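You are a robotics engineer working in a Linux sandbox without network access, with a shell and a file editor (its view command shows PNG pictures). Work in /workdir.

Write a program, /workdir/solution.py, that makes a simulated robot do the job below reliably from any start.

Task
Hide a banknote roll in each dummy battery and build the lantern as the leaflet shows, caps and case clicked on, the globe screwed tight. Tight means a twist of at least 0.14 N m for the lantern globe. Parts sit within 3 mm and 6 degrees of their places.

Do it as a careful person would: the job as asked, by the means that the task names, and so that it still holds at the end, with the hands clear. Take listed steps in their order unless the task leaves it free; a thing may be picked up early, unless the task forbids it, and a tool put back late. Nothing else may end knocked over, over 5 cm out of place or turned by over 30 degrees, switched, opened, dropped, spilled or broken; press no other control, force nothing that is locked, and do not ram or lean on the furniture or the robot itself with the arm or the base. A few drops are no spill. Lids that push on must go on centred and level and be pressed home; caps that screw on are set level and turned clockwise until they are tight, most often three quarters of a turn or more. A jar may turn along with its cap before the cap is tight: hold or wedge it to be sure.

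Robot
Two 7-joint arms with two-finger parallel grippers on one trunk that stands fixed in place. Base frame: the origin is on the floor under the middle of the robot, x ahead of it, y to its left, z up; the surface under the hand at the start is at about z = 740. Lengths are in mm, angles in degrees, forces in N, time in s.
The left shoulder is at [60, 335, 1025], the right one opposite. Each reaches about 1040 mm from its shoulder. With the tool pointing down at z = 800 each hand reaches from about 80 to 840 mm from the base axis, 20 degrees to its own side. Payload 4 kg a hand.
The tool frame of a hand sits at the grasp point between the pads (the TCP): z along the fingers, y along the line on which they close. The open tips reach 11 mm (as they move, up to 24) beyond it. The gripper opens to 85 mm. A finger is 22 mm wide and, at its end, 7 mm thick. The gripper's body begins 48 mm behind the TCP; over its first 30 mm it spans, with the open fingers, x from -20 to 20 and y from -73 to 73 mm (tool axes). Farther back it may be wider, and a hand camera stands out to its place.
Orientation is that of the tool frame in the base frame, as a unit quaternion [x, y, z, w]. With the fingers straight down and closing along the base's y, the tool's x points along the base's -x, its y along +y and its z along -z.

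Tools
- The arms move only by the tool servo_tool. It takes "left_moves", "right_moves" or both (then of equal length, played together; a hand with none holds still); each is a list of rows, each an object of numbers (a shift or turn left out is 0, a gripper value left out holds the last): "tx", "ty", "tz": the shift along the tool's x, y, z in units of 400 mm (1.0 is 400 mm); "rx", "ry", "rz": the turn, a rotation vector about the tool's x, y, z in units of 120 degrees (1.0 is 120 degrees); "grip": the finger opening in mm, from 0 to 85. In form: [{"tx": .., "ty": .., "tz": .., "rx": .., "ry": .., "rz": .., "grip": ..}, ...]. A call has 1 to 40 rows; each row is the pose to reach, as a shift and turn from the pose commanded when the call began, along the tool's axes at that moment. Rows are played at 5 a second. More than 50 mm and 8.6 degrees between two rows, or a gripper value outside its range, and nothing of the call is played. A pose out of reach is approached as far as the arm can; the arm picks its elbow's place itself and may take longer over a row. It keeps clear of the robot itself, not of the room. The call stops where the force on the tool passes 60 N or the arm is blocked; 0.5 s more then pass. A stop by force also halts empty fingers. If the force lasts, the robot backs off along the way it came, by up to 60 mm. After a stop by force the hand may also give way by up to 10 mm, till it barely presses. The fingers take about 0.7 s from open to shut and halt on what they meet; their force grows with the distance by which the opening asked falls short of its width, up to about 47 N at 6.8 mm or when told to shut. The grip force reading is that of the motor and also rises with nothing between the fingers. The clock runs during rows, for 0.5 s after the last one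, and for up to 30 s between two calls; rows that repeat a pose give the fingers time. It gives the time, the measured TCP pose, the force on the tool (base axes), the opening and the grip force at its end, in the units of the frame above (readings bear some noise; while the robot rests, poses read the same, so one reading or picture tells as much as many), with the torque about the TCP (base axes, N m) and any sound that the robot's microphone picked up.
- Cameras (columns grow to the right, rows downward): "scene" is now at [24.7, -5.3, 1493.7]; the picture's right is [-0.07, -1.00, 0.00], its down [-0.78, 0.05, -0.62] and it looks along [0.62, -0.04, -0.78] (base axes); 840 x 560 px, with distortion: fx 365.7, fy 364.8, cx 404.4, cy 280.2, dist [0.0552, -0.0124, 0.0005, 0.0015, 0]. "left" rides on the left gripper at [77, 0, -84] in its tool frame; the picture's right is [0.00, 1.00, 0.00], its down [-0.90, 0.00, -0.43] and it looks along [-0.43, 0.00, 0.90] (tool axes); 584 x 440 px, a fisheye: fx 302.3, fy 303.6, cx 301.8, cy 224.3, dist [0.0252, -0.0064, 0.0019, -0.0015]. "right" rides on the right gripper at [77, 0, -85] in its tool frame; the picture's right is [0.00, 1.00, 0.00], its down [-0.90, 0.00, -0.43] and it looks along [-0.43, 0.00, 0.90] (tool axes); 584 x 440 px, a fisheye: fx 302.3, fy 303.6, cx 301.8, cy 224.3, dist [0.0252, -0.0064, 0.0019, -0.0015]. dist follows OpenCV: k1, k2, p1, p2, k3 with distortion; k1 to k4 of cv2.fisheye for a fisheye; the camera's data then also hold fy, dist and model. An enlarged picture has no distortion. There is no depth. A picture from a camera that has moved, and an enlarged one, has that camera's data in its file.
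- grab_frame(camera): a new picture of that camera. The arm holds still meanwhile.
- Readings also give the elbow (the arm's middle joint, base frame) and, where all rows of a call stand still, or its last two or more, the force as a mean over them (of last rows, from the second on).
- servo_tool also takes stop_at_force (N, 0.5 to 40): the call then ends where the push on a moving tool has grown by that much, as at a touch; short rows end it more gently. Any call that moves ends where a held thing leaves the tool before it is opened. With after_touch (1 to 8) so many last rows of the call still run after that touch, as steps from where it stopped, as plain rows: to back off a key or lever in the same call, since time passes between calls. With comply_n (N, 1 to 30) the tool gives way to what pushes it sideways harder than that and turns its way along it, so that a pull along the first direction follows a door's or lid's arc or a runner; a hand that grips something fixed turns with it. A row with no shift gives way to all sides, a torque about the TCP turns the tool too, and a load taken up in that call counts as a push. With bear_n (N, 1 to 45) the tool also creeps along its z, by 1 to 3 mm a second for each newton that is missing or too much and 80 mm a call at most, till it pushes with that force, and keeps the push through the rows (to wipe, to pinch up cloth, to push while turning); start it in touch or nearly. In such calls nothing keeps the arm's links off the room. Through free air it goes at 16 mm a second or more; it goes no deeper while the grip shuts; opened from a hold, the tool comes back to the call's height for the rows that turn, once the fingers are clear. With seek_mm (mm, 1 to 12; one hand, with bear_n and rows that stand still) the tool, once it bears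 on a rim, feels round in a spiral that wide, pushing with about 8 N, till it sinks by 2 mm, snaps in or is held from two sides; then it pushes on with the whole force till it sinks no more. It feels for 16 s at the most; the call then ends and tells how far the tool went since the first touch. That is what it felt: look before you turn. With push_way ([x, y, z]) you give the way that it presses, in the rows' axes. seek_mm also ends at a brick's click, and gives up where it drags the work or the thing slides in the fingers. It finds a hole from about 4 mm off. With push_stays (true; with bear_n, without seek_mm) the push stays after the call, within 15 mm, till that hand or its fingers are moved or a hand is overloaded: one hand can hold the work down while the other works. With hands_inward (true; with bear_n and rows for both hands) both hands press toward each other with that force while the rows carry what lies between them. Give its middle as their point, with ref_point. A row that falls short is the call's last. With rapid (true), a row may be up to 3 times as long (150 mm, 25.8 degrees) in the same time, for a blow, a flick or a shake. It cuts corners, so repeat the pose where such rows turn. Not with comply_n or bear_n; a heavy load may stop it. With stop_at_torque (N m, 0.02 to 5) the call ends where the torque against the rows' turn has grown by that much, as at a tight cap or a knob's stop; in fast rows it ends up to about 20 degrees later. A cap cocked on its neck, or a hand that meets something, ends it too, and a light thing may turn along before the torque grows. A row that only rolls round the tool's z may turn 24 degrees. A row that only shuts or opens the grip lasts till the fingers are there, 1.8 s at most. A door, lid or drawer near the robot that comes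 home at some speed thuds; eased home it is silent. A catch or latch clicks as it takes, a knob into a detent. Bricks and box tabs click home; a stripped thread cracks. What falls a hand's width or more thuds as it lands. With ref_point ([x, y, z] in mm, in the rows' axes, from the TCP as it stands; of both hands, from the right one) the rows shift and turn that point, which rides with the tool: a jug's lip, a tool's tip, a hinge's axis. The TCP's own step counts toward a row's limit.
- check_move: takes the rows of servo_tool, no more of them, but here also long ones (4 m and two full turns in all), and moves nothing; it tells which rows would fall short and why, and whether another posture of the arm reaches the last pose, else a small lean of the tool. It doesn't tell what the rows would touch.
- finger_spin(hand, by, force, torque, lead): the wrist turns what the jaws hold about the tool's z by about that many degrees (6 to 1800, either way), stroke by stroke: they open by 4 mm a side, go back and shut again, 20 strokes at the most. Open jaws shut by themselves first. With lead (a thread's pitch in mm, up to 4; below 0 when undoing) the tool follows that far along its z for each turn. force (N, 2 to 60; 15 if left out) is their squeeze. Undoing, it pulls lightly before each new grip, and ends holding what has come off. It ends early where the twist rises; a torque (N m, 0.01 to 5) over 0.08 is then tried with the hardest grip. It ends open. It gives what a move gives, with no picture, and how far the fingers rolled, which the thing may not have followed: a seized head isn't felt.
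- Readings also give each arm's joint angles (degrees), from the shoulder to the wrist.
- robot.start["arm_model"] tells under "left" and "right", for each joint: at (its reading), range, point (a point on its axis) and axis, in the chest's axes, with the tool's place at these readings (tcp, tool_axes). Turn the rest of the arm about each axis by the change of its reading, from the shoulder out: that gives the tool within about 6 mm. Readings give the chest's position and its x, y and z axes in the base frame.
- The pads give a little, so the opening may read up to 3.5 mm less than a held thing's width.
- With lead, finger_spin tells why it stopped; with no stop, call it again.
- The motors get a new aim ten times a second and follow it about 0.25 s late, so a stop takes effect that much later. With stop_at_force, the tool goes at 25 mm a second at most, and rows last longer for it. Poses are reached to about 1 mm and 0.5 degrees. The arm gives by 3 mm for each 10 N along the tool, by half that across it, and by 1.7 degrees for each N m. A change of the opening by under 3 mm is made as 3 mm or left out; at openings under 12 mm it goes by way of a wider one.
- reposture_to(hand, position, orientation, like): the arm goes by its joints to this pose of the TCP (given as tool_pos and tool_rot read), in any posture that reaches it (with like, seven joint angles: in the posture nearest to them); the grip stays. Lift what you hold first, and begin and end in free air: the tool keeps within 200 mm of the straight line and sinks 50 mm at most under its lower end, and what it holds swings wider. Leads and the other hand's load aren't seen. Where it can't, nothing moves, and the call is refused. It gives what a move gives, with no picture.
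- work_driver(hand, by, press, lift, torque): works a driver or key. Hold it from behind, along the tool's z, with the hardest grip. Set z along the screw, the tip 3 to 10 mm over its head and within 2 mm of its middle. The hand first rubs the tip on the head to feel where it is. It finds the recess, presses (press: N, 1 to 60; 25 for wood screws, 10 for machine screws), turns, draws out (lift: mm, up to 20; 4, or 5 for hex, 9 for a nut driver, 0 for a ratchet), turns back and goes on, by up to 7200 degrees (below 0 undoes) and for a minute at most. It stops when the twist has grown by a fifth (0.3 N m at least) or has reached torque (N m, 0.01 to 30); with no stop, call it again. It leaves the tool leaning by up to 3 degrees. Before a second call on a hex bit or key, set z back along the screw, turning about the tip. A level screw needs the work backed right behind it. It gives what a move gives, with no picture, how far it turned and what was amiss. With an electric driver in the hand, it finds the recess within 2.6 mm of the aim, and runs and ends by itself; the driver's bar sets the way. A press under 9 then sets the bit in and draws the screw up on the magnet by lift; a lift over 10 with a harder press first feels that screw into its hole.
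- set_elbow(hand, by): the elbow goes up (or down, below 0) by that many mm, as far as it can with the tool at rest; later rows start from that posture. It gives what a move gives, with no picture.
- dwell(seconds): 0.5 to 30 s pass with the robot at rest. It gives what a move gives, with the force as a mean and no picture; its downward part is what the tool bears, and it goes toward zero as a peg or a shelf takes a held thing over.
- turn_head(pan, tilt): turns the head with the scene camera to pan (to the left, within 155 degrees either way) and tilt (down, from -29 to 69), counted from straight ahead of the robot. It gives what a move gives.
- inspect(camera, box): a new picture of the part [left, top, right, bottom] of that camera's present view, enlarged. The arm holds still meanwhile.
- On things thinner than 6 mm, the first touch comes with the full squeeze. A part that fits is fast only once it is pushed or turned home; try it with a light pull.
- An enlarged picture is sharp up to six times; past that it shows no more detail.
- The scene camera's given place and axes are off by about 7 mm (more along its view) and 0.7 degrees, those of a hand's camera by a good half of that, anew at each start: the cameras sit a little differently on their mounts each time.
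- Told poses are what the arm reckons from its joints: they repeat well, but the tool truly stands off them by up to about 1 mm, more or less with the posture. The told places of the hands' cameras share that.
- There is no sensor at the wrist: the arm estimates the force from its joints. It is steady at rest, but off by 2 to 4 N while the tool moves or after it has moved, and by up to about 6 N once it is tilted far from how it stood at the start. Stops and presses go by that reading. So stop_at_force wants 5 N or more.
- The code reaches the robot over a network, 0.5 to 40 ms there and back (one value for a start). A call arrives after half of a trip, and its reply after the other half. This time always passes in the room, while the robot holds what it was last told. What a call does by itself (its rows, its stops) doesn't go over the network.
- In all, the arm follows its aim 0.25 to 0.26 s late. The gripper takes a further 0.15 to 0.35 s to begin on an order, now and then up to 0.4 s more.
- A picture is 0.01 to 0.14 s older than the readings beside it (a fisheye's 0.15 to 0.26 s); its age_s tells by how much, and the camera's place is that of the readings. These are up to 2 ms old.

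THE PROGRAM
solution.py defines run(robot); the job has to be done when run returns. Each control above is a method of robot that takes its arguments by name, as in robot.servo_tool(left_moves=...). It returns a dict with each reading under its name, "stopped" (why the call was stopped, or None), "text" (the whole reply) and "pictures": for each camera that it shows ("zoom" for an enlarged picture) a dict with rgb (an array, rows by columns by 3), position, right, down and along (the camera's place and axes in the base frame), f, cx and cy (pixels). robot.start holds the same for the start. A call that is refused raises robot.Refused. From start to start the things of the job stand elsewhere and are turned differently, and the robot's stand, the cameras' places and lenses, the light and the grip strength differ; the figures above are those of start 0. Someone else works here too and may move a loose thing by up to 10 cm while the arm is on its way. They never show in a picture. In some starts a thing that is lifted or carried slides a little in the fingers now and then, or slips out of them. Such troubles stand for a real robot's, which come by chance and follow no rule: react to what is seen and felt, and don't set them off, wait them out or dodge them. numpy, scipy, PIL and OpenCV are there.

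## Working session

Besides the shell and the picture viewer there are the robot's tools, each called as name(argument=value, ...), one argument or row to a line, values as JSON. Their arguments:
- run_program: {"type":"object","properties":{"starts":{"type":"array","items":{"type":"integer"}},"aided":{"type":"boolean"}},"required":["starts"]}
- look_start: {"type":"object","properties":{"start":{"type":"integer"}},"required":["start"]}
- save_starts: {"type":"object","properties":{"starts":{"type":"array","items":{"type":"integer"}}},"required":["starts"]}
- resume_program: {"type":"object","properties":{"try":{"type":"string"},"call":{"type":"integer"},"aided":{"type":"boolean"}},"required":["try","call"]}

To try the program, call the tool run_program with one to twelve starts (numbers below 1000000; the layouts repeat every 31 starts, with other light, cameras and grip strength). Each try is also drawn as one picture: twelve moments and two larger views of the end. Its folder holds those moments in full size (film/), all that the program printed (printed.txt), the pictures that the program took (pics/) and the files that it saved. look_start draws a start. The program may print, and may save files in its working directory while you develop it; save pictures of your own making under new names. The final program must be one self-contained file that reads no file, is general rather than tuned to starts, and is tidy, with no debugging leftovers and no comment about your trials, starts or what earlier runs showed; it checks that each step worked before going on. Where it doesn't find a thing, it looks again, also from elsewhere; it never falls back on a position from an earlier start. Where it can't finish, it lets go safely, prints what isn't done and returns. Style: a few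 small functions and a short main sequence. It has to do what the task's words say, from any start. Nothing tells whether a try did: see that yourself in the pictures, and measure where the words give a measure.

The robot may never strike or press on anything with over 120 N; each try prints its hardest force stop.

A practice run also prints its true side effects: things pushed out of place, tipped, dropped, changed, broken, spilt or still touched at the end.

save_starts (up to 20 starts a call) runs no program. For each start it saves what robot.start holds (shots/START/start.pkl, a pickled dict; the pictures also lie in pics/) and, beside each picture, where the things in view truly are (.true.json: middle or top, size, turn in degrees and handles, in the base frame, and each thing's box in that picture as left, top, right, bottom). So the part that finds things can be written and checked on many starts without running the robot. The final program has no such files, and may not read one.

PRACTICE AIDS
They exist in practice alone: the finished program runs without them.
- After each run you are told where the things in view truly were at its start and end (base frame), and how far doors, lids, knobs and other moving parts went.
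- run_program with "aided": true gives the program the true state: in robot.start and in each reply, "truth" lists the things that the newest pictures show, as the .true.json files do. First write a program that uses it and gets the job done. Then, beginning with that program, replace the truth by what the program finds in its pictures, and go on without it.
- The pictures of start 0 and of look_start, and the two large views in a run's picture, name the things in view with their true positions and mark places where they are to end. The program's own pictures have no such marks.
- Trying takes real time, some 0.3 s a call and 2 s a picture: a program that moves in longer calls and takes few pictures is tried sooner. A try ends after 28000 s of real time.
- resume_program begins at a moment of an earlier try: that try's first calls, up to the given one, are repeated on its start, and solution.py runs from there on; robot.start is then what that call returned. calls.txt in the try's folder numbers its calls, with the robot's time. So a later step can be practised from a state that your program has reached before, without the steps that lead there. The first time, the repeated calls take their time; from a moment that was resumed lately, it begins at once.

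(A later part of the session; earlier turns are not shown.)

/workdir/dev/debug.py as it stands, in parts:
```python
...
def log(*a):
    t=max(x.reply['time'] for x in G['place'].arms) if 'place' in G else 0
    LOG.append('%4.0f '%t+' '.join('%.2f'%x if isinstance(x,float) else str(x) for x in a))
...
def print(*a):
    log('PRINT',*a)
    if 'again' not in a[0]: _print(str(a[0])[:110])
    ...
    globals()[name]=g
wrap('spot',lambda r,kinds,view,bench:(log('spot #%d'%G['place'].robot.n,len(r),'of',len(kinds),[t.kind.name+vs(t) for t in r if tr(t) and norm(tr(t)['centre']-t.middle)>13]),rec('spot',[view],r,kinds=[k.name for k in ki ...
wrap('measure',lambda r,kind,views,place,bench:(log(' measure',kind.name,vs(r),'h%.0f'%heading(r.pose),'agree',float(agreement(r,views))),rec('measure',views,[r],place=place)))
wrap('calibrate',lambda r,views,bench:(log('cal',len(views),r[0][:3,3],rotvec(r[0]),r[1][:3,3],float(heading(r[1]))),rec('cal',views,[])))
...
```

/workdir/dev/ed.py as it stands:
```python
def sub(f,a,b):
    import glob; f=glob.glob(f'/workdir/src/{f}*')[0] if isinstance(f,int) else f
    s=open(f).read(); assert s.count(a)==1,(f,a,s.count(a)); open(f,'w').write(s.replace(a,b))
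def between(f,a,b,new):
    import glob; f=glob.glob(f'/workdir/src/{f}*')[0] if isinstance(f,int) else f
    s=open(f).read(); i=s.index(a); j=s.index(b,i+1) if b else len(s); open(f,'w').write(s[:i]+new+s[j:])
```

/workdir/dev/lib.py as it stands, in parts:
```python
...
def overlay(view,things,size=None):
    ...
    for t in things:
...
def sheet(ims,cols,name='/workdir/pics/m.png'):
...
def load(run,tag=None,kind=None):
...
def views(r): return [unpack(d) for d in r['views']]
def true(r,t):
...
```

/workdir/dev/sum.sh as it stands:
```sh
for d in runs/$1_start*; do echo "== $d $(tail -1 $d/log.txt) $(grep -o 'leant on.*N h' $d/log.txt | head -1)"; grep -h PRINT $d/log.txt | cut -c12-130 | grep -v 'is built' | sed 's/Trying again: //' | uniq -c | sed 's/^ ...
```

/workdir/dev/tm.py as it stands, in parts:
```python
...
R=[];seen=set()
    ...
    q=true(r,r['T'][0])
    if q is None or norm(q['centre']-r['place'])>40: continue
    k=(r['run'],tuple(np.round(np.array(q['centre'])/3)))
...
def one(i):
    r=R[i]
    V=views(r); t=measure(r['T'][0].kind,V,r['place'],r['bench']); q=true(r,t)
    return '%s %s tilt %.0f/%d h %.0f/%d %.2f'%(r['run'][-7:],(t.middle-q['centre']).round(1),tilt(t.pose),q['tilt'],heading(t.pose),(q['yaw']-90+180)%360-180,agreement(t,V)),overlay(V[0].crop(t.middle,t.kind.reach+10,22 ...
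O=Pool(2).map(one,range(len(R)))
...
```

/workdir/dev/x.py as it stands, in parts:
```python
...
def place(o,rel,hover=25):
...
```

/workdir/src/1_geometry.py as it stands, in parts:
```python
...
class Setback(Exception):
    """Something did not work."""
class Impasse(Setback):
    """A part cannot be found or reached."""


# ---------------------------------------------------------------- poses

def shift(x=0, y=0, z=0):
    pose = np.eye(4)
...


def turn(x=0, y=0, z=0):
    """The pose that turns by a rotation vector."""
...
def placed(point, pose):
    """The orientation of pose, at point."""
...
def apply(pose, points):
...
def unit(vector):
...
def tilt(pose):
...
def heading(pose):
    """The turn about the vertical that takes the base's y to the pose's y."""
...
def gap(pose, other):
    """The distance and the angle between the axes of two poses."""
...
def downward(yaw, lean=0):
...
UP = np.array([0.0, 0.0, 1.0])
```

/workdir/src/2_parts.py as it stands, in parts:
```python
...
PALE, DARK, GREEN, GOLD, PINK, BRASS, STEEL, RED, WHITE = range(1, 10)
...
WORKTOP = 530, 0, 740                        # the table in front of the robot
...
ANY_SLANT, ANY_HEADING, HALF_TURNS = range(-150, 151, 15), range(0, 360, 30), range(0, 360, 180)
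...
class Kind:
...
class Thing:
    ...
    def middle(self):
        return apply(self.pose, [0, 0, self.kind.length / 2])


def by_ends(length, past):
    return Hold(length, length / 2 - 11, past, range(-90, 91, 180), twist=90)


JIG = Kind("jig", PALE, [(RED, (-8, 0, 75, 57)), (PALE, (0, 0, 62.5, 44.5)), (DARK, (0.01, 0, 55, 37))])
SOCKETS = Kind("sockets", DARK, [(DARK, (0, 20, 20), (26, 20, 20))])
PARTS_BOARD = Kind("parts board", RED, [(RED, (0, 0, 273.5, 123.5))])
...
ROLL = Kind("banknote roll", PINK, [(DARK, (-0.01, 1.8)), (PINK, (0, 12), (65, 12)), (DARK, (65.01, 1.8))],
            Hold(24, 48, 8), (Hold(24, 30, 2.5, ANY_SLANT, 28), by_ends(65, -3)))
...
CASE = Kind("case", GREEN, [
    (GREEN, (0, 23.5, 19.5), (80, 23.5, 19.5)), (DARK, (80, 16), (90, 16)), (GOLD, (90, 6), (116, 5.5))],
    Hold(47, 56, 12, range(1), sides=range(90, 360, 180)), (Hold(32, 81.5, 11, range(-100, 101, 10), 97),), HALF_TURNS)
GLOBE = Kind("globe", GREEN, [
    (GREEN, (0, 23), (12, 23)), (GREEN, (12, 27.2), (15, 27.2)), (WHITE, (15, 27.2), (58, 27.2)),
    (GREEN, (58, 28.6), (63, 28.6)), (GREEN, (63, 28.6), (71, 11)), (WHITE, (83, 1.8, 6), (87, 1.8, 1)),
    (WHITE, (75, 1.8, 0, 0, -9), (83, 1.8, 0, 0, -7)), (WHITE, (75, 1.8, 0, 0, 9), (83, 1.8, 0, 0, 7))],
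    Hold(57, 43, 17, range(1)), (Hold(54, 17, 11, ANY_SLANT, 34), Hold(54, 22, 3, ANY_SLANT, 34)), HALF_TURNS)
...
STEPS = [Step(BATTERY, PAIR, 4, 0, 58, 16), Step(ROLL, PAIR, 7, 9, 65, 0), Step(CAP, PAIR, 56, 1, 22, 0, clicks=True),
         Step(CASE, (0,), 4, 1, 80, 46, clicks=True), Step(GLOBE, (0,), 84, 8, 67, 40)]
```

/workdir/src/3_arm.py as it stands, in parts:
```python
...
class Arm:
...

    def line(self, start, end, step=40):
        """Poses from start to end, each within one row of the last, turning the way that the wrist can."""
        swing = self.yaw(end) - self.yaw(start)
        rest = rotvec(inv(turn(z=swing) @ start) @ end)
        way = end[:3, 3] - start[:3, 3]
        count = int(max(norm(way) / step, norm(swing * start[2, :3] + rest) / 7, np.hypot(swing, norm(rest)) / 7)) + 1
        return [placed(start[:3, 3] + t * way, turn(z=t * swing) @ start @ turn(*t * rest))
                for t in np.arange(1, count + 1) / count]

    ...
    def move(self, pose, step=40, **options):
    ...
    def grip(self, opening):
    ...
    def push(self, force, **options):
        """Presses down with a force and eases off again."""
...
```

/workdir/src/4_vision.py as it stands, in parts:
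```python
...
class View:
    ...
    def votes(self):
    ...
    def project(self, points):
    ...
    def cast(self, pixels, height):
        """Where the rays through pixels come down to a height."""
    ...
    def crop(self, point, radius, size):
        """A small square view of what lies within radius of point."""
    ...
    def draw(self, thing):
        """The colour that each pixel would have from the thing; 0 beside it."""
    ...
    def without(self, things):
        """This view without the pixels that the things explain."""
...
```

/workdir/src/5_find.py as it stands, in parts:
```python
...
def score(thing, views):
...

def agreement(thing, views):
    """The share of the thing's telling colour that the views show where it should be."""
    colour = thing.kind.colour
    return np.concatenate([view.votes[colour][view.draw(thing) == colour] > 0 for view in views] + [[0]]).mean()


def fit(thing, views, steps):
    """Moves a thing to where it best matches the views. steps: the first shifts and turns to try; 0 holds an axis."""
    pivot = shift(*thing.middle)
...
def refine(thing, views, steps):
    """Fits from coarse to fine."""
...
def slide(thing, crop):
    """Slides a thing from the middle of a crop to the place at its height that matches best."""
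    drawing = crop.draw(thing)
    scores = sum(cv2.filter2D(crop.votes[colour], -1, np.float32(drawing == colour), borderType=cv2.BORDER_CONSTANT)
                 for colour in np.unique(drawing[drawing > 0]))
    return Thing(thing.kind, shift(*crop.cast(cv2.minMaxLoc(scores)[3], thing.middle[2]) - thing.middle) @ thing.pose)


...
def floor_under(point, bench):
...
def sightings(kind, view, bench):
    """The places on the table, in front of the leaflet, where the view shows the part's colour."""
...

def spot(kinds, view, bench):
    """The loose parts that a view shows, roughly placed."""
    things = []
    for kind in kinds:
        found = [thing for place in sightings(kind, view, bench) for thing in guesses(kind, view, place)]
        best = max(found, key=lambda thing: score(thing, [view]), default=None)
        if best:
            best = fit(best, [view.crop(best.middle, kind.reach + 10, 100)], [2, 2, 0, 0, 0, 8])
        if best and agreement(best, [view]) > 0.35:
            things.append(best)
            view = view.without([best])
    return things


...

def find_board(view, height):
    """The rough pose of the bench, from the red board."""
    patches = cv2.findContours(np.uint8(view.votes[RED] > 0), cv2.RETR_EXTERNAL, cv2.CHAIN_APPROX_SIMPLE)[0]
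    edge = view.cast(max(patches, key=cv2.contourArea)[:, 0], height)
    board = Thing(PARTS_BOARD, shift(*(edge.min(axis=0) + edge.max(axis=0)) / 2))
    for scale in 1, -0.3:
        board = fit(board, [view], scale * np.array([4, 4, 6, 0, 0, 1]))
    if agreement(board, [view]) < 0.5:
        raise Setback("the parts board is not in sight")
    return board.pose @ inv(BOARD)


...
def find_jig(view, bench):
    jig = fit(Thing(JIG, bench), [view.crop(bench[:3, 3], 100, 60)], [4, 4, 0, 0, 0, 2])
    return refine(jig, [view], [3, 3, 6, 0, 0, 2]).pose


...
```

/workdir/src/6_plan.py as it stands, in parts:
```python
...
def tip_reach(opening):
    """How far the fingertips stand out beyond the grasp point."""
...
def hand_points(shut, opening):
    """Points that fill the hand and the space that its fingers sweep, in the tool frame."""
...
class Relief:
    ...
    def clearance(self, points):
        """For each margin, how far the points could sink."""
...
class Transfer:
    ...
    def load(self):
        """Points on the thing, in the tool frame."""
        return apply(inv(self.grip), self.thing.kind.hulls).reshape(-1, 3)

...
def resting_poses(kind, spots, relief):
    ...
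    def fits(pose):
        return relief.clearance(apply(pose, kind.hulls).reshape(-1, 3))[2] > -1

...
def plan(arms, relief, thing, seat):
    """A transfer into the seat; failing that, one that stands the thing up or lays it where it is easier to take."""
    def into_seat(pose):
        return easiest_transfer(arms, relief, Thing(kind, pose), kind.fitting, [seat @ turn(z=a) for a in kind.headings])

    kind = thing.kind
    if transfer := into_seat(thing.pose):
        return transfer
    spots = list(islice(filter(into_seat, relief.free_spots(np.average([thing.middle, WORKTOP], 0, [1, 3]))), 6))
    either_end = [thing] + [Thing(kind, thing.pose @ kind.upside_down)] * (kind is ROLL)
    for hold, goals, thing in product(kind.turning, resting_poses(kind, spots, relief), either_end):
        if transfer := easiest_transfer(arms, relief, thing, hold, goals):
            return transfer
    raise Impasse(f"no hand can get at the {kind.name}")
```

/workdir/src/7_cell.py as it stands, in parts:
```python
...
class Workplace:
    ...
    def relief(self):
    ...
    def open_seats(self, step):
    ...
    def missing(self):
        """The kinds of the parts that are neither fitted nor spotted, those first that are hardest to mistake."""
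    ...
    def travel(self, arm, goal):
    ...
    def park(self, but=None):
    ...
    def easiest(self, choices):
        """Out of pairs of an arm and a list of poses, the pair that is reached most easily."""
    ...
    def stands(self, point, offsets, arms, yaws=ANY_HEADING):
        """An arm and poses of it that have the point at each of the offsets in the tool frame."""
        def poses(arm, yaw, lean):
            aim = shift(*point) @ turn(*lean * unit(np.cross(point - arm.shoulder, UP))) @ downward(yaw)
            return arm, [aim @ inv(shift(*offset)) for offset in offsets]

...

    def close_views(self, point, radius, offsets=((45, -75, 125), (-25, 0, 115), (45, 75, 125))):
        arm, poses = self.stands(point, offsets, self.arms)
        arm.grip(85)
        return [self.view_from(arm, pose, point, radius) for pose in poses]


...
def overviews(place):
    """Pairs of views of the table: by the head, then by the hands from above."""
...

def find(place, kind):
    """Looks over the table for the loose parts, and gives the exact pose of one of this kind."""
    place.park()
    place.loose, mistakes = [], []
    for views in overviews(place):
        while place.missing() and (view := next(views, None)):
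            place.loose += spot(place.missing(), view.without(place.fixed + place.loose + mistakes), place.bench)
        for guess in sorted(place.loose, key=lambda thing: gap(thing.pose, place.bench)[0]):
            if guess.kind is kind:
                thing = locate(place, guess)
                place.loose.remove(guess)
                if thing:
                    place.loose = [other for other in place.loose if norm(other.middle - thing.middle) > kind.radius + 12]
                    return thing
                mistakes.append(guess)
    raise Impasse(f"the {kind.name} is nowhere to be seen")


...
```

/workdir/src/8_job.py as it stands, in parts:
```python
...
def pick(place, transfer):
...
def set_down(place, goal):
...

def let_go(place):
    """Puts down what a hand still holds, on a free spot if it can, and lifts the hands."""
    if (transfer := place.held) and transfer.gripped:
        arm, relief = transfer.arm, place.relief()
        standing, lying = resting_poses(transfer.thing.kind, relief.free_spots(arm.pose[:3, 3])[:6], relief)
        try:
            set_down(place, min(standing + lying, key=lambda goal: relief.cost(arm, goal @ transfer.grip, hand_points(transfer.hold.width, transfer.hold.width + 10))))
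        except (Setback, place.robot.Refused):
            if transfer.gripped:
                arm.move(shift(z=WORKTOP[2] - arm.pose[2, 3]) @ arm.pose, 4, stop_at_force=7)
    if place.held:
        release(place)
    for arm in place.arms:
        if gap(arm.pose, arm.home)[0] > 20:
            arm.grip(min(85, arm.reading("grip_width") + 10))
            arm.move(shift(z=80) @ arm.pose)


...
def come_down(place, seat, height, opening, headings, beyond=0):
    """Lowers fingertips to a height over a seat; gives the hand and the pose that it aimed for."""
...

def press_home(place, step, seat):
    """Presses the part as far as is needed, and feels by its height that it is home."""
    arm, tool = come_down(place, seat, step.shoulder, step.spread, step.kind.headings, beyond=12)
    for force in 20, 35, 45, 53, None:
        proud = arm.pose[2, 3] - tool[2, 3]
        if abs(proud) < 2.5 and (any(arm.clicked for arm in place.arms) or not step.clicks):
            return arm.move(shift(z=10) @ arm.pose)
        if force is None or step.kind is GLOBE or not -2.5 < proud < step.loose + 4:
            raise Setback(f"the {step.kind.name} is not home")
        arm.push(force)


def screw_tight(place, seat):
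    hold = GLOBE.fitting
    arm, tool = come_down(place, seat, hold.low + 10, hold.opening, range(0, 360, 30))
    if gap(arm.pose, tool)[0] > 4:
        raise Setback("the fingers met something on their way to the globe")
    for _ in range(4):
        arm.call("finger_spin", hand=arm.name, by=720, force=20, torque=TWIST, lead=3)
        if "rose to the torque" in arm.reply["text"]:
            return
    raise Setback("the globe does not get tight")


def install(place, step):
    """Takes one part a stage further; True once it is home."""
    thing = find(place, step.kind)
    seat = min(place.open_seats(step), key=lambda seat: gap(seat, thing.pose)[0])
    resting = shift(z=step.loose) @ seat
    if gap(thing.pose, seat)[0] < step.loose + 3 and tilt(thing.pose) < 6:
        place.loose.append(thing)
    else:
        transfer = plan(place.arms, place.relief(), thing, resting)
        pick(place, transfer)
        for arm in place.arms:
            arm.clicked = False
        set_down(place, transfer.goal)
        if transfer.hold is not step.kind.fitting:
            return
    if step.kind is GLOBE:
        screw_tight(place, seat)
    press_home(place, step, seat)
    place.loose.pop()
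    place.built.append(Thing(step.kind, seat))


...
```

run_program(
  starts=[9,11,12,13],
  aided=true,
)

```text
start 9: the program ran to its end; ended at 625 s after 498 calls; force stops 0; side effects: none; picture: runs/028_start9/film.png
truly, at the start (base frame, mm): dummy battery middle [738.0, 83.0, 777.0], turned 9.0 degrees; pink banknote roll middle [633.0, 148.0, 780.0], turned -105.0 degrees; dummy battery middle [694.0, 221.0, 777.0], turned -80.0 degrees; pink banknote roll middle [750.0, 214.0, 780.0], turned 137.0 degrees; battery cap middle [571.0, 147.0, 759.0], turned 88.0 degrees; battery cap middle [566.0, 99.0, 759.0], turned -89.0 degrees; lantern case middle [631.0, -86.0, 771.0], turned 70.0 degrees; lantern globe middle [546.0, -178.0, 776.0], turned 102.0 degrees; lantern foot middle [658.0, 50.0, 765.0], turned -90.0 degrees; red parts board middle [648.0, 50.0, 748.0], turned -90.0 degrees
truly, at the end (base frame, mm): dummy battery middle [657.0, 71.0, 789.0], turned 22.0 degrees; pink banknote roll middle [633.0, 148.0, 780.0], turned -105.0 degrees; dummy battery middle [657.0, 30.0, 789.0], turned -97.0 degrees; pink banknote roll middle [750.0, 214.0, 780.0], turned 137.0 degrees; battery cap middle [571.0, 147.0, 759.0], turned 88.0 degrees; battery cap middle [566.0, 99.0, 759.0], turned -89.0 degrees; lantern case middle [631.0, -86.0, 771.0], turned 70.0 degrees; lantern globe middle [558.0, -176.0, 776.0], turned 17.0 degrees; jewellery box middle [583.0, -657.0, 760.0], turned -90.0 degrees; backup drive box middle [478.0, -702.0, 756.0], turned -90.0 degrees
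Stopped: the battery is nowhere to be seen. Not fitted: battery, banknote roll, cap, case, globe.

start 11: the program ran to its end; ended at 1495 s after 1054 calls; force stops 0; side effects: none; picture: runs/028_start11/film.png
truly, at the start (base frame, mm): dummy battery middle [686.0, 37.0, 777.0], turned -13.0 degrees; pink banknote roll middle [556.0, 217.0, 780.0], turned -1.0 degrees; dummy battery middle [683.0, -22.0, 777.0], turned 75.0 degrees; pink banknote roll middle [690.0, 203.0, 780.0], turned 142.0 degrees; battery cap middle [484.0, 27.0, 759.0], turned -79.0 degrees; battery cap middle [477.0, 292.0, 755.0], turned 25.0 degrees; lantern case middle [656.0, -188.0, 771.0], turned 85.0 degrees; lantern globe middle [507.0, -97.0, 776.0], turned -4.0 degrees; lantern foot middle [608.0, 0.0, 765.0], turned -90.0 degrees; red parts board middle [598.0, 0.0, 748.0], turned -90.0 degrees
truly, at the end (base frame, mm): dummy battery middle [609.0, 19.0, 789.0], turned -18.0 degrees; pink banknote roll middle [610.0, 19.0, 795.0], turned -7.0 degrees; dummy battery middle [608.0, -19.0, 789.0], turned 70.0 degrees; pink banknote roll middle [608.0, -20.0, 795.0], turned 140.0 degrees; battery cap middle [609.0, 19.0, 823.0], turned 133.0 degrees; battery cap middle [608.0, -19.0, 823.0], turned 50.0 degrees; lantern case middle [514.0, -99.0, 789.0], turned 174.0 degrees; lantern globe middle [513.0, -39.0, 776.0], turned 85.0 degrees; lantern foot middle [608.0, 0.0, 765.0], turned -90.0 degrees; red parts board middle [598.0, 0.0, 748.0], turned -90.0 degrees
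Stopped: no hand can get at the case. Not fitted: case, globe.

start 12: the program ran to its end; ended at 763 s after 605 calls; force stops 0; side effects: none; picture: runs/028_start12/film.png
truly, at the start (base frame, mm): dummy battery middle [711.0, 97.0, 777.0], turned -21.0 degrees; pink banknote roll middle [619.0, 203.0, 780.0], turned -99.0 degrees; dummy battery middle [696.0, 243.0, 777.0], turned 150.0 degrees; pink banknote roll middle [593.0, 250.0, 780.0], turned -90.0 degrees; battery cap middle [469.0, -37.0, 759.0], turned 105.0 degrees; battery cap middle [526.0, -67.0, 759.0], turned 175.0 degrees; lantern case middle [566.0, -137.0, 771.0], turned 124.0 degrees; lantern globe middle [486.0, 33.0, 776.0], turned 124.0 degrees; lantern foot middle [608.0, 50.0, 765.0], turned -90.0 degrees; red parts board middle [598.0, 50.0, 748.0], turned -90.0 degrees
truly, at the end (base frame, mm): dummy battery middle [609.0, 69.0, 789.0], turned -23.0 degrees; pink banknote roll middle [619.0, 203.0, 780.0], turned -99.0 degrees; dummy battery middle [633.0, 169.0, 765.0], turned 133.0 degrees; pink banknote roll middle [593.0, 250.0, 780.0], turned -90.0 degrees; battery cap middle [469.0, -37.0, 759.0], turned 105.0 degrees; battery cap middle [526.0, -67.0, 759.0], turned 175.0 degrees; lantern case middle [566.0, -137.0, 771.0], turned 124.0 degrees; lantern globe middle [496.0, 41.0, 776.0], turned 39.0 degrees; lantern foot middle [609.0, 49.0, 765.0], turned -90.0 degrees; red parts board middle [598.0, 50.0, 748.0], turned -90.0 degrees; lantern leaflet middle [870.0, 24.0, 873.0], turned -87.0 degrees
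Stopped: no hand can get at the battery. Not fitted: battery, banknote roll, cap, case, globe.

start 13: the program ran to its end; ended at 1089 s after 718 calls; force stops 0; side effects: none; picture: runs/028_start13/film.png
truly, at the start (base frame, mm): dummy battery middle [678.0, -141.0, 777.0], turned -139.0 degrees; pink banknote roll middle [715.0, 98.0, 780.0], turned -91.0 degrees; dummy battery middle [588.0, 165.0, 777.0], turned -146.0 degrees; pink banknote roll middle [718.0, 1.0, 780.0], turned -113.0 degrees; battery cap middle [477.0, 233.0, 759.0], turned -33.0 degrees; battery cap middle [593.0, 248.0, 759.0], turned -99.0 degrees; lantern case middle [587.0, -193.0, 771.0], turned -121.0 degrees; lantern globe middle [514.0, 62.0, 776.0], turned 11.0 degrees; lantern foot middle [608.0, 0.0, 765.0], turned -90.0 degrees; red parts board middle [598.0, 0.0, 748.0], turned -90.0 degrees
truly, at the end (base frame, mm): dummy battery middle [608.0, -19.0, 789.0], turned -146.0 degrees; pink banknote roll middle [608.0, -20.0, 795.0], turned -102.0 degrees; dummy battery middle [607.0, 20.0, 789.0], turned -151.0 degrees; battery cap middle [608.0, -19.0, 823.0], turned -38.0 degrees; battery cap middle [607.0, 20.0, 823.0], turned -104.0 degrees; lantern case middle [608.0, 0.0, 818.0], turned -90.0 degrees; lantern globe middle [608.0, 0.0, 884.0], turned -91.0 degrees
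The lantern is built.
```

```bash
cd /workdir && sh dev/sum.sh 028
```

```text
== runs/028_start11 1495 cpu 240.31 
10 a part has slipped out of the fingers. 2 no hand can get at the case. 1 Stopped: no hand can get at the case. Not fitted: case, globe. 
== runs/028_start12  763 cpu 141.35 
4 a part has slipped out of the fingers. 1 the battery is nowhere to be seen. 1 no hand can get at the battery. 1 Stopped: no hand can get at the battery. Not fitted: battery, banknote roll, cap, case, globe. 
== runs/028_start13 1089 cpu 122.70 
1 the battery has moved. 3 a part has slipped out of the fingers. 
== runs/028_start9  625 cpu 91.94 
1 a part has slipped out of the fingers. 1 a hand cannot get to its goal. 2 the battery is nowhere to be seen. 1 Stopped: the battery is nowhere to be seen. Not fitted: battery, banknote roll, cap, case, globe. 
```

```bash
cd /workdir && f(){ grep -v "spot\|pushed\|set_elbow\|slipped" runs/028_start$1/log.txt | cut -c1-150; }; f 9 | sed -n '3,22p'; echo; f 12 | sed -n '3,40p' | grep -v "lower\|came"; echo; f 11 | grep -A1 DROP | grep -v '^--' | cut -c1-110; f 11 | tail -4
```

```text
 128  measure battery [738.2  83.5 777. ] tilt 0 ERR [0.2 0.5 0. ]/0 y9 h4 agree 0.54
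 128  plan left fit slant 10 yaw 154>150 [657.9  69.5 760. ] tilt 0
 145 DROP battery [655.1  70.3 854.5]
 183  measure battery [668.2  79.7 742.6] tilt 83 ERR [ 10.2  10.7 -46.4]/0 y13 h59 agree 0.26
 200  measure battery [693.9 220.4 777. ] tilt 0 ERR [-0.1 -0.6  0. ]/0 y-80 h2 agree 0.85
 200  plan left fit slant 0 yaw 137>135 [657.9  69.5 760. ] tilt 0
 221 PRINT Trying again: a hand cannot get to its goal.
 228   lower [ 0.1 -0.2 -4.9] [-0.9, -0.7, -0.2] 32.80
 266  measure battery [671.2  80.  744.3] tilt 89 ERR [ 12.2  11.  -44.7]/0 y10 h55 agree 0.26
 284  measure battery [561.7  28.3 777. ] tilt 0 ERR [0.7 0.3 0. ]/0 y-90 h8 agree 0.71
 284  plan left fit slant 0 yaw 143>135 [658.   30.3 760. ] tilt 0
 305   lower [-0.2 -0.2  0.7] [-2.7, -0.8, 0.7] 33.50
 314   came down [ 0.8 -0.4  0.1] aim 842.28
 349  measure battery [665.2  85.8 745.7] tilt 94 ERR [  8.2  14.8 -43.3]/0 y22 h56 agree 0.25
 419 PRINT Trying again: the battery is nowhere to be seen.
 451  measure battery [669.7  79.2 742.4] tilt 83 ERR [ 12.7   8.2 -46.6]/0 y22 h63 agree 0.25
 522 PRINT Trying again: the battery is nowhere to be seen.
 554  measure battery [670.2  82.2 742.3] tilt 91 ERR [ 13.2  11.2 -46.7]/0 y22 h63 agree 0.25
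 625 PRINT Stopped: the battery is nowhere to be seen. Not fitted: battery, banknote roll, cap, case, globe.
 625 cpu 91.94

 126  measure battery [711.   96.6 777. ] tilt 0 ERR [-0.  -0.4  0. ]/0 y-21 h0 agree 0.54
 126  plan left fit slant 10 yaw 150>150 [608.1  68.6 760. ] tilt 0
 142 DROP battery [606.2  69.6 848.2]
 179  measure battery [608.   68.2 794. ] tilt 0 ERR [ 0.  -0.8  5. ]/0 y-7 h1 agree 0.92
 196  measure battery [625.4  66.1 721.9] tilt 75 ERR [ 17.4  -2.9 -67.1]/0 y-7 h-70 agree 0.14
 213  measure battery [694.8 241.5 777. ] tilt 0 ERR [-1.2 -1.5  0. ]/0 y149 h5 agree 0.67
 213  plan left fit slant 0 yaw 140>135 [608.1  68.6 760. ] tilt 0
 229 DROP battery [665.6 183.5 848.2]
 267  measure battery [608.5  68.6 792.7] tilt 1 ERR [ 0.5 -0.4  3.7]/0 y-7 h8 agree 0.94
 284  measure battery [608.5  68.8 792.8] tilt 2 ERR [ 0.5 -0.2  3.8]/0 y-7 h5 agree 0.83
 284  plan left fit slant 0 yaw 155>150 [608.1  68.6 760. ] tilt 0
 300 DROP battery [608.4  68.2 856.3]
 337  measure battery [607.3  68.4 793.1] tilt 1 ERR [-0.7 -1.6  4.1]/0 y-17 h-1 agree 0.94
 355  measure battery [614.5  83.4 742.9] tilt 95 ERR [  6.5  13.4 -46.1]/0 y-17 h70 agree 0.26
 371  measure battery [680.  208.9 777. ] tilt 0 ERR [ 0.  -1.1  0. ]/0 y155 h1 agree 0.68
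 371  plan left fit slant 0 yaw 166>165 [608.1  68.6 760. ] tilt 0
 387 DROP battery [607.6  69.2 854.4]
 423  measure battery [609.8  73.6 883. ] tilt 176 ERR [-1.2 -0.4 36. ]/0 y151 h144 agree 0.94
 440  measure battery [640.2  88.9 746. ] tilt 95 ERR [ 32.2  19.9 -43. ]/0 y-17 h60 agree 0.14
 458  measure battery [614.2  98.  774.2] tilt 93 ERR [  6.2  29.  -14.8]/0 y-17 h125 agree 0.15
 553  measure battery [623.7 142.2 704.5] tilt 57 ERR [ 15.7  73.2 -84.5]/0 y-17 h-101 agree 0.96
 569  measure battery [630.7  84.2 777. ] tilt 0 ERR [ 22.7  15.2 -12. ]/0 y-17 h6 agree 0.00
 604  measure battery [ 559.6 -142.   792.4] tilt 106 ERR [ -48.4 -211.     3.4]/0 y-17 h-146 agree 0.00
 604 PRINT Trying again: the battery is nowhere to be seen.
 639  measure battery [608.1  68.7 792.4] tilt 2 ERR [ 0.1 -0.3  3.4]/0 y-17 h4 agree 0.81
 656  measure battery [605.8  70.4 786.1] tilt 1 ERR [-2.2  1.4 -2.9]/0 y-17 h4 agree 0.63
 656  plan left fit slant 0 yaw 139>135 [608.1  68.6 760. ] tilt 0
 718  measure battery [635.8 170.3 765. ] tilt 90 ERR [2.8 1.3 0. ]/91 y133 h-139 agree 0.98
 718 PRINT Trying again: no hand can get at the battery.
 755  measure battery [635.5 169.6 765. ] tilt 90 ERR [2.5 0.6 0. ]/91 y133 h-139 agree 0.92
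 763 PRINT Stopped: no hand can get at the battery. Not fitted: battery, banknote roll, cap, case, globe.
 763 cpu 141.35

 439 DROP cap [607.3  19.9 877. ]
 472  measure cap [546.2  23.8 759. ] tilt 180 ERR [0.2 0.8 0. ]/180 y-106 h-172 agree 0.97
 584 DROP cap [519.6  92.1 821.1]
 616  measure cap [516.3  83.4 759. ] tilt 0 ERR [-0.7  0.4  0. ]/0 y167 h1 agree 0.94
 935 DROP case [ 527.4 -159.5  866.5]
 961  measure case [ 522.8 -159.8  806. ] tilt 0 ERR [-0.2  0.2  0. ]/0 y179 h91 agree 0.84
1020 DROP case [ 528.1 -160.8  867.1]
1045  measure case [ 526.2 -159.8  806. ] tilt 0 ERR [0.2 0.2 0. ]/0 y180 h90 agree 0.84
1058 DROP case [ 525.7 -159.4  930.4]
1084  measure case [ 529.3 -155.8  806. ] tilt 0 ERR [0.3 1.2 0. ]/0 y-178 h93 agree 0.83
1143 DROP case [ 528.8 -160.   908.9]
1168  measure case [ 528.5 -157.9  806. ] tilt 0 ERR [-0.5  0.1  0. ]/0 y-178 h93 agree 0.84
1316 DROP case [ 527.4 -160.2  908.2]
1342  measure case [ 527.1 -159.4  806. ] tilt 0 ERR [0.1 0.6 0. ]/0 y-176 h96 agree 0.84
1357 DROP case [ 528.4 -160.7  930.2]
1385  measure case [514.  -98.7 789.3] tilt 71 ERR [-0.   0.3  0.3]/71 y174 h85 agree 0.90
1474  measure case [513.  -98.5 788.7] tilt 71 ERR [-1.   0.5 -0.3]/71 y174 h83 agree 0.91
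1490  measure case [513.1 -98.6 788.8] tilt 71 ERR [-0.9  0.4 -0.2]/71 y174 h81 agree 0.91
1495 PRINT Stopped: no hand can get at the case. Not fitted: case, globe.
1495 cpu 240.31
```

```bash
cd /workdir && cat > dev/low.py <<'E'
exec(open('/workdir/dev/lib.py').read())
O={}
for r in load(sys.argv[1],'measure'):
    t=r['T'][0]; q=true(r,t)
    if q and norm(q['centre']-t.middle)<4:
        V=views(r); O.setdefault(t.kind.name,[]).append((agreement(t,V),r['run'],[v.crop(t.middle,t.kind.reach+5,160) for v in V[:2]],t))
ims=[]
for k,L in O.items():
    L.sort(key=lambda x:x[0]); print(k,len(L),['%.2f %s'%(x[0],x[1]) for x in L[:3]],'median %.2f'%L[len(L)//2][0])
    for x in L[:2]:
        for c in x[2]: ims+=[overlay(c,[x[3]]),np.dstack([np.uint8(127+127*c.votes[x[3].kind.colour].clip(-1,1))]*3)]
sheet(ims,8)
E
python3 dev/low.py '02[578]*'
```

```text
battery 34 ['0.46 025_start1', '0.54 028_start12', '0.57 028_start9'] median 0.80
banknote roll 25 ['0.69 025_start8', '0.69 027_start10', '0.74 025_start6'] median 0.84
cap 25 ['0.92 025_start1', '0.93 027_start10', '0.94 028_start11'] median 0.97
case 38 ['0.83 025_start1', '0.84 027_start10', '0.84 028_start11'] median 0.88
globe 23 ['0.82 025_start1', '0.83 025_start7', '0.85 027_start10'] median 0.89
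```

View /workdir/pics/m.png

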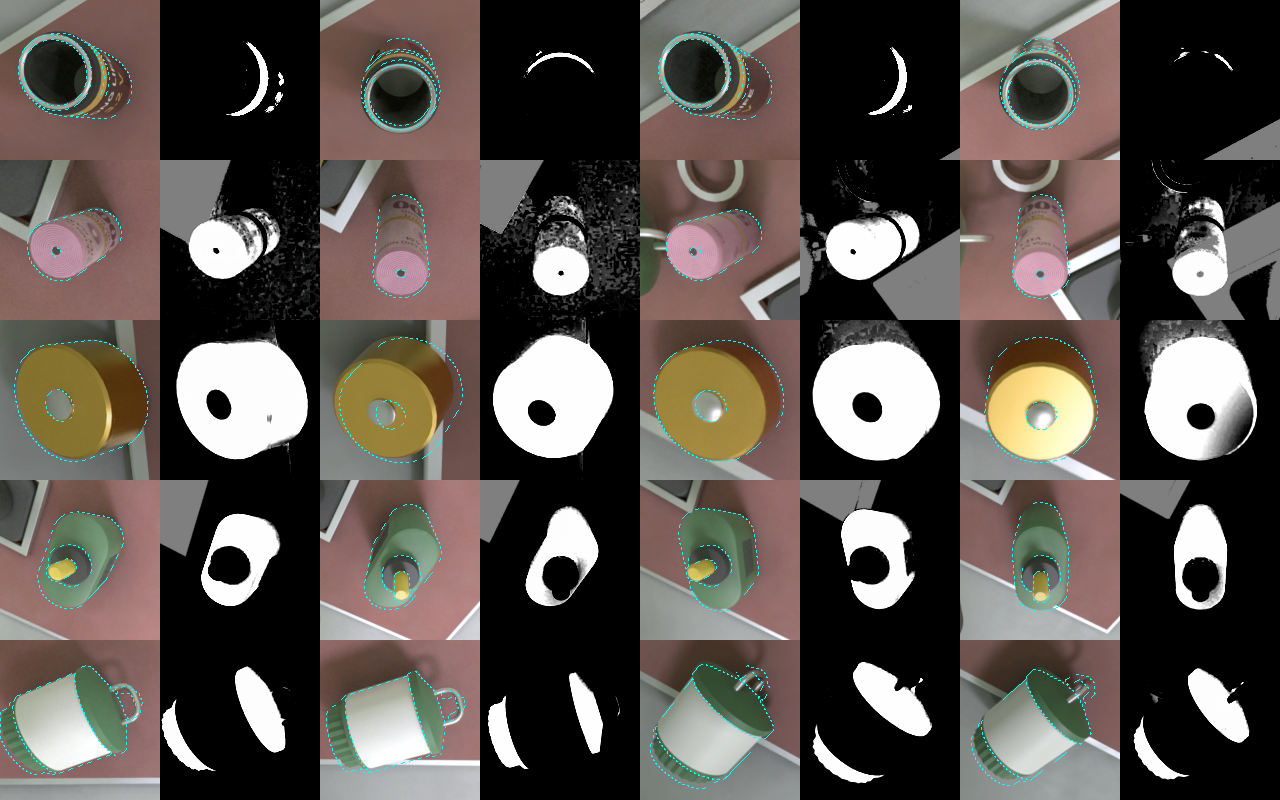

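```bash
cd /workdir && python3 - <<'E'
exec(open('dev/ed.py').read())
sub(2,'''JIG = Kind("jig", PALE, [(RED, (-8, 0, 75, 57)), (PALE, (0, 0, 62.5, 44.5)), (DARK, (0.01, 0, 55, 37))])
''','''JIG = Kind("jig", PALE, [(PALE, (0, 0, 62.5, 44.5)), (DARK, (0.01, 0, 55, 37))])
JIG_ON_BOARD = Kind("jig", PALE, [(RED, (-8, 0, 75, 57)), *JIG.pieces])
''')
sub(5,"fit(Thing(JIG, bench)","fit(Thing(JIG_ON_BOARD, bench)")
sub(2,'''        return apply(self.pose, [0, 0, self.kind.length / 2])
''','''        return apply(self.pose, [0, 0, self.kind.length / 2])

    @property
    def points(self):
        return apply(self.pose, self.kind.hulls).reshape(-1, 3)

    def moved(self, way):
        return Thing(self.kind, shift(*way) @ self.pose)
''')
between(5,'def agreement','def fit','''def agreement(thing, views):
    """The share of the thing's telling colour that the views show, where it is not hidden."""
    colour = thing.kind.colour
    votes = np.concatenate([view.votes[colour][view.draw(thing) == colour] for view in views])
    return np.sum(votes > 0) / max(np.count_nonzero(votes), 0.3 * len(votes), 1)


''')
sub(5,"Thing(thing.kind, shift(*crop.cast(cv2.minMaxLoc(scores)[3], thing.middle[2]) - thing.middle) @ thing.pose)","thing.moved(crop.cast(cv2.minMaxLoc(scores)[3], thing.middle[2]) - thing.middle)")
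between(5,'def spot','def find_board','''def spot(kinds, view, bench, seated):
    """The loose parts that a view shows, roughly placed. seated: parts as they would be if they fell into a seat."""
    things = []
    for kind in kinds:
        found = [thing for place in sightings(kind, view, bench) for thing in guesses(kind, view, place)]
        found += [thing for thing in seated if thing.kind is kind]
        best = max((thing for thing in found if agreement(thing, [view]) > 0.25), key=lambda t: score(t, [view]), default=None)
        if best:
            best = fit(best, [view.crop(best.middle, kind.reach + 10, 100)], [2, 2, 0, 0, 0, 8])
        if best and agreement(best, [view]) > 0.35:
            things.append(best)
            view = view.without([best])
    return things


def loosen(guess, views):
    """Lets a guess that suits the first view rise and tilt until it suits them all."""
    ray = unit(views[0].pose[:3, 3] - guess.middle)
    guess = max((guess.moved(rise * ray) for rise in range(0, 121, 10)), key=lambda thing: score(thing, views[1:]))
    crops = [view.crop(guess.middle, guess.kind.reach + 15, 80) for view in views]
    return fit(fit(guess, crops, [3, 3, 6, 0, 0, 0]), crops, [2, 2, 2, 8, 8, 8])


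def settle(thing, views, bench):
    """Takes a part that is almost flat on the floor to be quite so."""
    kind, pose = thing.kind, thing.pose
    if kind is ROLL and tilt(pose) > 90:
        pose = pose @ kind.upside_down
    if kind is not CASE and tilt(pose) > 45:
        pose = pose @ turn(z=np.degrees(np.arctan2(-pose[2, 1], -pose[2, 0])))
    for rest in np.eye(4), kind.lying, kind.upside_down:
        flat = Thing(kind, shift(*floor_under(thing.middle, bench)) @ turn(z=heading(pose)) @ rest)
        if norm(flat.middle - thing.middle) < 4.5 and gap(flat.pose, pose)[1] < 9:
            return refine(flat, views, [2, 2, 0, 0, 0, 6])
    return Thing(kind, pose)


def measure(guess, views, bench, seated):
    """The exact pose of a spotted part, from close views."""
    kind = guess.kind
    found = [guess, *guesses(kind, views[0], floor_under(views[0].cast(views[0].project(guess.middle), bench[2, 3] + 15), bench))]
    found += [thing for thing in seated if norm(thing.middle - guess.middle) < 80]
    thing = max((loosen(thing, views) for thing in found), key=lambda thing: score(thing, views))
    thing = settle(refine(thing, views, [2, 2, 2, 6, 6, 6]), views, bench)
    if kind is GLOBE and tilt(thing.pose) < 45:
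        return max((Thing(kind, thing.pose @ turn(z=angle)) for angle in range(0, 180, 3)), key=lambda t: score(t, views))
    return thing


''')
sub(6,"        return apply(inv(self.grip), self.thing.kind.hulls).reshape(-1, 3)","        return Thing(self.thing.kind, inv(self.grip)).points")
sub(6,"apply(pose, kind.hulls).reshape(-1, 3)","Thing(kind, pose).points")
between(7,'def find(',None,'''def find(place, step):
    """Looks over the table for the loose parts, and gives the exact pose of one that the step needs."""
    place.park()
    place.loose, mistakes = [], []
    seated = [Thing(step.kind, seat) for seat in place.open_seats(step)]
    for views in overviews(place):
        while place.missing() and (view := next(views, None)):
            place.loose += spot(place.missing(), view.without(place.fixed + place.loose + mistakes), place.bench, seated)
        guesses = [thing for thing in place.loose if thing.kind is step.kind]
        for guess in sorted(guesses, key=lambda thing: gap(thing.pose, place.bench)[0]):
            thing = locate(place, guess, seated)
            place.loose.remove(guess)
            if thing:
                place.loose = [other for other in place.loose if norm(other.middle - thing.middle) > step.kind.radius + 8]
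                return thing
            mistakes.append(guess)
    raise Impasse(f"the {step.kind.name} is nowhere to be seen")


def locate(place, guess, seated):
    """The exact pose of a part that was spotted, or None if it is not there."""
    others = place.fixed + [thing for thing in place.loose if thing is not guess]
    for _ in range(3):
        views = [view.without(others) for view in place.close_views(guess.middle, guess.kind.reach + 25)]
        thing = measure(guess, views, place.bench, seated)
        if agreement(thing, views) < 0.3 or thing.middle[2] < WORKTOP[2]:
            return None
        if norm(thing.middle - guess.middle) < 20:
            return thing
        guess = thing

''')
between(7,'        def poses(arm, yaw, lean)','    def close_views','''        return self.easiest((arm, [aim @ inv(shift(*offset)) for offset in offsets])
                            for arm, yaw in product(arms, yaws) for aim in arm.aims(point, yaw))

''')
sub(3,'    def line(','''    def aims(self, point, yaw):
        """Poses that point down at a point, leaning more or less toward the shoulder."""
        axis = unit(np.cross(point - self.shoulder, UP))
        return [shift(*point) @ turn(*lean * axis) @ downward(yaw) for lean in (-25, 0, 15, 30)]

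    def line(''')
sub(8,'def let_go','''def nudge(place, thing):
    """Pushes a part that no hand can grip to where it has more room."""
    def cost(stroke):
        arm, start, way = stroke
        there = thing.moved(45 * way)
        crowding = (bare.clearance(there.points) < -1) @ [4, 1, 1, 1] + norm(there.middle - WORKTOP) / 100
        return crowding + full.cost(arm, start, fingers) + bare.cost(arm, shift(*65 * way) @ start, fingers)

    bare, fingers, strokes = place.relief(), hand_points(0, 0), []
    place.loose.append(thing)
    full = place.relief()
    for arm, angle, yaw in product(place.arms, ANY_HEADING, range(0, 360, 90)):
        way = turn(z=angle)[:3, 0]
        behind = thing.middle + way * (np.min((thing.points - thing.middle) @ way) - 20)
        behind[2] = thing.points[:, 2].min() + max(12, thing.kind.radius - 5)
        strokes += [(arm, aim @ shift(z=-tip_reach(0)), way) for aim in arm.aims(behind, angle + yaw)]
    arm, start, way = stroke = min(strokes, key=cost)
    if cost(stroke) < np.inf:
        place.travel(arm, start)
        arm.grip(0)
        arm.mishaps.append(start)
        if arm.move(start, 8, stop_at_force=8):
            arm.move(shift(*65 * way) @ start, 8, stop_at_force=8)
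            arm.move(shift(*-5 * way) @ arm.pose)


def let_go''')
between(8,'def press_home','def screw_tight','''def press_home(place, step, seat):
    """Presses the part as hard as is needed, and makes sure by its click and its height that it is home."""
    arm, tool = come_down(place, seat, step.shoulder, step.spread, step.kind.headings, beyond=12)
    for force in 20, 35, 45, 53, None:
        proud = arm.pose[2, 3] - tool[2, 3]
        if abs(proud) < 3 and (any(arm.clicked for arm in place.arms) or not step.clicks):
            return arm.move(shift(z=10) @ arm.pose)
        if force is None or step.kind is GLOBE or not -3 < proud < step.loose + 4:
            raise Misfit(f"the {step.kind.name} is not home")
        arm.push(force)


''')
between(8,'def install','def run','''def bring(place, thing, seat):
    """Takes a part a stage nearer to its seat; True once it is there."""
    transfer = plan(place.arms, place.relief(), thing, seat)
    if not transfer:
        nudge(place, thing)
        raise Impasse(f"no hand can grip the {thing.kind.name}")
    pick(place, transfer)
    for arm in place.arms:
        arm.clicked = False
    set_down(place, transfer.goal)
    return transfer.hold is thing.kind.fitting


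def install(place, step, anew):
    """One attempt to fit a part. One that is found in its seat is left there, unless it is to be set anew."""
    thing = find(place, step)
    seat = min(place.open_seats(step), key=lambda seat: gap(seat, thing.pose)[0])
    off = apply(inv(seat) @ thing.pose, [0, 0, step.kind.length]) - [0, 0, step.kind.length]
    if norm(off[:2]) < 4 and abs(off[2]) < step.loose + 6 and tilt(thing.pose) < 20 and not anew:
        place.loose.append(thing)
    elif not bring(place, thing, shift(z=step.loose) @ seat):
        return
    if step.kind is GLOBE:
        screw_tight(place, seat)
    press_home(place, step, seat)
    place.loose.pop()
    place.built.append(Thing(step.kind, seat))


def do_step(place, step):
    setbacks = [None]
    for _ in range(40):
        try:
            install(place, step, anew=isinstance(setbacks[-1], Misfit))
        except (Setback, place.robot.Refused) as setback:
            setbacks.append(setback)
            if sum(isinstance(earlier, Impasse) for earlier in setbacks) == 5:
                raise
            print(f"Trying again: {setback}.")
            let_go(place)
        if not place.open_seats(step):
            return
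    raise Setback("too many attempts failed")


''')
sub(6,'''    raise Impasse(f"no hand can get at the {kind.name}")
''','')
sub(1,'''    """A part cannot be found or reached."""
''','''    """A part cannot be found or reached."""


class Misfit(Setback):
    """A part sits badly in its seat."""
''')
sub(8,'raise Setback("the globe does not get tight")','raise Misfit("the globe does not get tight")')
sub(8,'raise Setback("the fingers met something on their way to the globe")','raise Misfit("the fingers met something on their way to the globe")')
f='dev/debug.py'
sub(f,"lambda r,kinds,view,bench:","lambda r,kinds,view,bench,seated:")
sub(f,"lambda r,kind,views,place,bench:(log(' measure',kind.name","lambda r,guess,views,bench,seated:(log(' measure',r.kind.name")
sub(f,"place=place)","place=guess.middle,guess=guess.pose)")
sub('dev/tm.py',"t=measure(r['T'][0].kind,V,r['place'],r['bench'])","K=r['T'][0].kind; st=[s for s in STEPS if s.kind is K][0]; t=measure(Thing(K,r.get('guess',shift(*r['place'])@shift(z=-K.length/2))),V,r['bench'],[Thing(K,r['bench']@shift(0,y,st.home)) for y in st.places])")
between('dev/tm.py',"    return '%s %s tilt",None,'''    bad=norm((t.middle-q['centre'])*[1,1,.6])>2.2 or min(abs(tilt(t.pose)-q['tilt']),abs(180-tilt(t.pose)-q['tilt']) if K is ROLL else 99)>6
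    return '%s %s %s tilt %.0f/%d %.2f'%(r['run'],K.name,(t.middle-q['centre']).round(1),tilt(t.pose),q['tilt'],agreement(t,V)),overlay(V[0].crop(t.middle,t.kind.reach+10,220),[t]),bad
O=Pool(2).map(one,range(len(R)),1); print(len(O)); O=[o for o in O if o[2]]
for o in O: print(o[0])
if O: sheet([o[1] for o in O],6)
''')
sub('dev/tm.py',">40: continue",">70: continue")
E
time python3 dev/tm.py '02[578]*' ''
```

```text
127
025_start0 case [-2.1 -1.4  1.7] tilt 90/90 0.91
025_start0 case [-2.  -1.4  1.7] tilt 90/90 0.91
025_start1 banknote roll [-5.1 -1.9 -2.9] tilt 12/0 0.77
027_start10 banknote roll [  0.8 -12.    4. ] tilt 21/0 0.92
028_start12 battery [ 0.6 -0.6  5. ] tilt 1/0 0.96
028_start12 battery [2.7 1.4 0. ] tilt 90/91 0.99
real	1m54.421s
user	3m34.548s
sys	0m9.663s
```

View /workdir/pics/m.png

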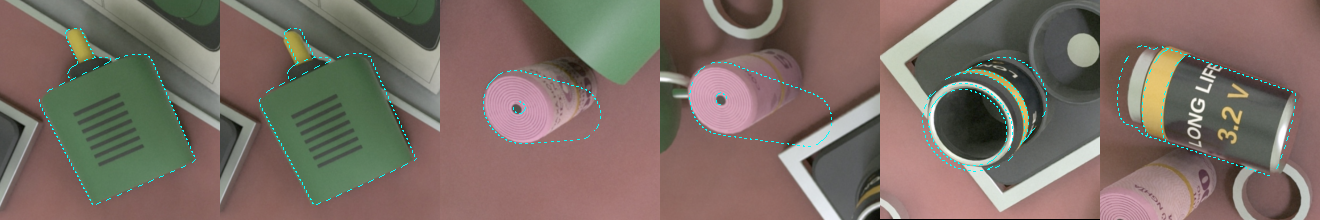

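```bash
cd /workdir && python3 truthtab.py | grep -E "dummy|roll" | awk '{print $(NF-2)}' | sort | uniq -c | head -3; python3 - <<'E'
import json,glob,collections
C=collections.Counter((t['name'],t['tilt']) for f in glob.glob('shots/*/pics/000_scene.true.json') for t in json.load(open(f))['things'] if any(k in t['name'] for k in('batt','roll','case')))
print(sorted(C.items()))
exec(open('/workdir/dev/lib.py').read())
ims=[]
def ortho(v,t,c):
    # unwrap the surface line facing the camera
    e=apply(inv(t.pose),v.pose[:3,3]); a=np.arctan2(e[1],e[0])
    z=np.arange(-5,t.kind.length+5,.125); th=a+np.linspace(-.9,.9,110)
    P=np.stack(np.broadcast_arrays(t.kind.radius*np.cos(th)[:,None],t.kind.radius*np.sin(th)[:,None],z[None]),-1)
    im=cv2.remap(overlay(v,[]),v.project(apply(t.pose,P)+c).astype(np.float32),None,1)
    for k in range(0,70,10): im[-12:,min(im.shape[1]-1,(k+5)*8)]=(0,255,255)
    return im
for r in load('028_start12','measure','battery'):
    t=r['T'][0]; q=true(r,t)
    if q['tilt']>80 and norm(q['centre']-t.middle)<5: print(q); ims+=[ortho(v,t,q['centre']-t.middle) for v in views(r)]; break
for r in list(load('027*','measure','battery'))[:3]:
    t=r['T'][0]; ims.append(ortho(views(r)[0],t,0))
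sheet(ims,2)
E
```

```text
     80 0
[(('battery cap', 0), 29), (('battery cap', 16), 3), (('battery cap', 17), 1), (('battery cap', 18), 3), (('battery cap', 19), 1), (('battery cap', 20), 1), (('battery cap', 22), 1), (('battery cap', 23), 1), (('dummy battery', 0), 40), (('lantern case', 90), 20), (('pink banknote roll', 0), 40)]
{'name': 'dummy battery', 'centre': [633.0, 169.0, 765.0], 'size': [34.0, 34.0, 58.0], 'yaw': 133.0, 'tilt': 91, 'foot_top_z': [743.0, 786.0]}
```

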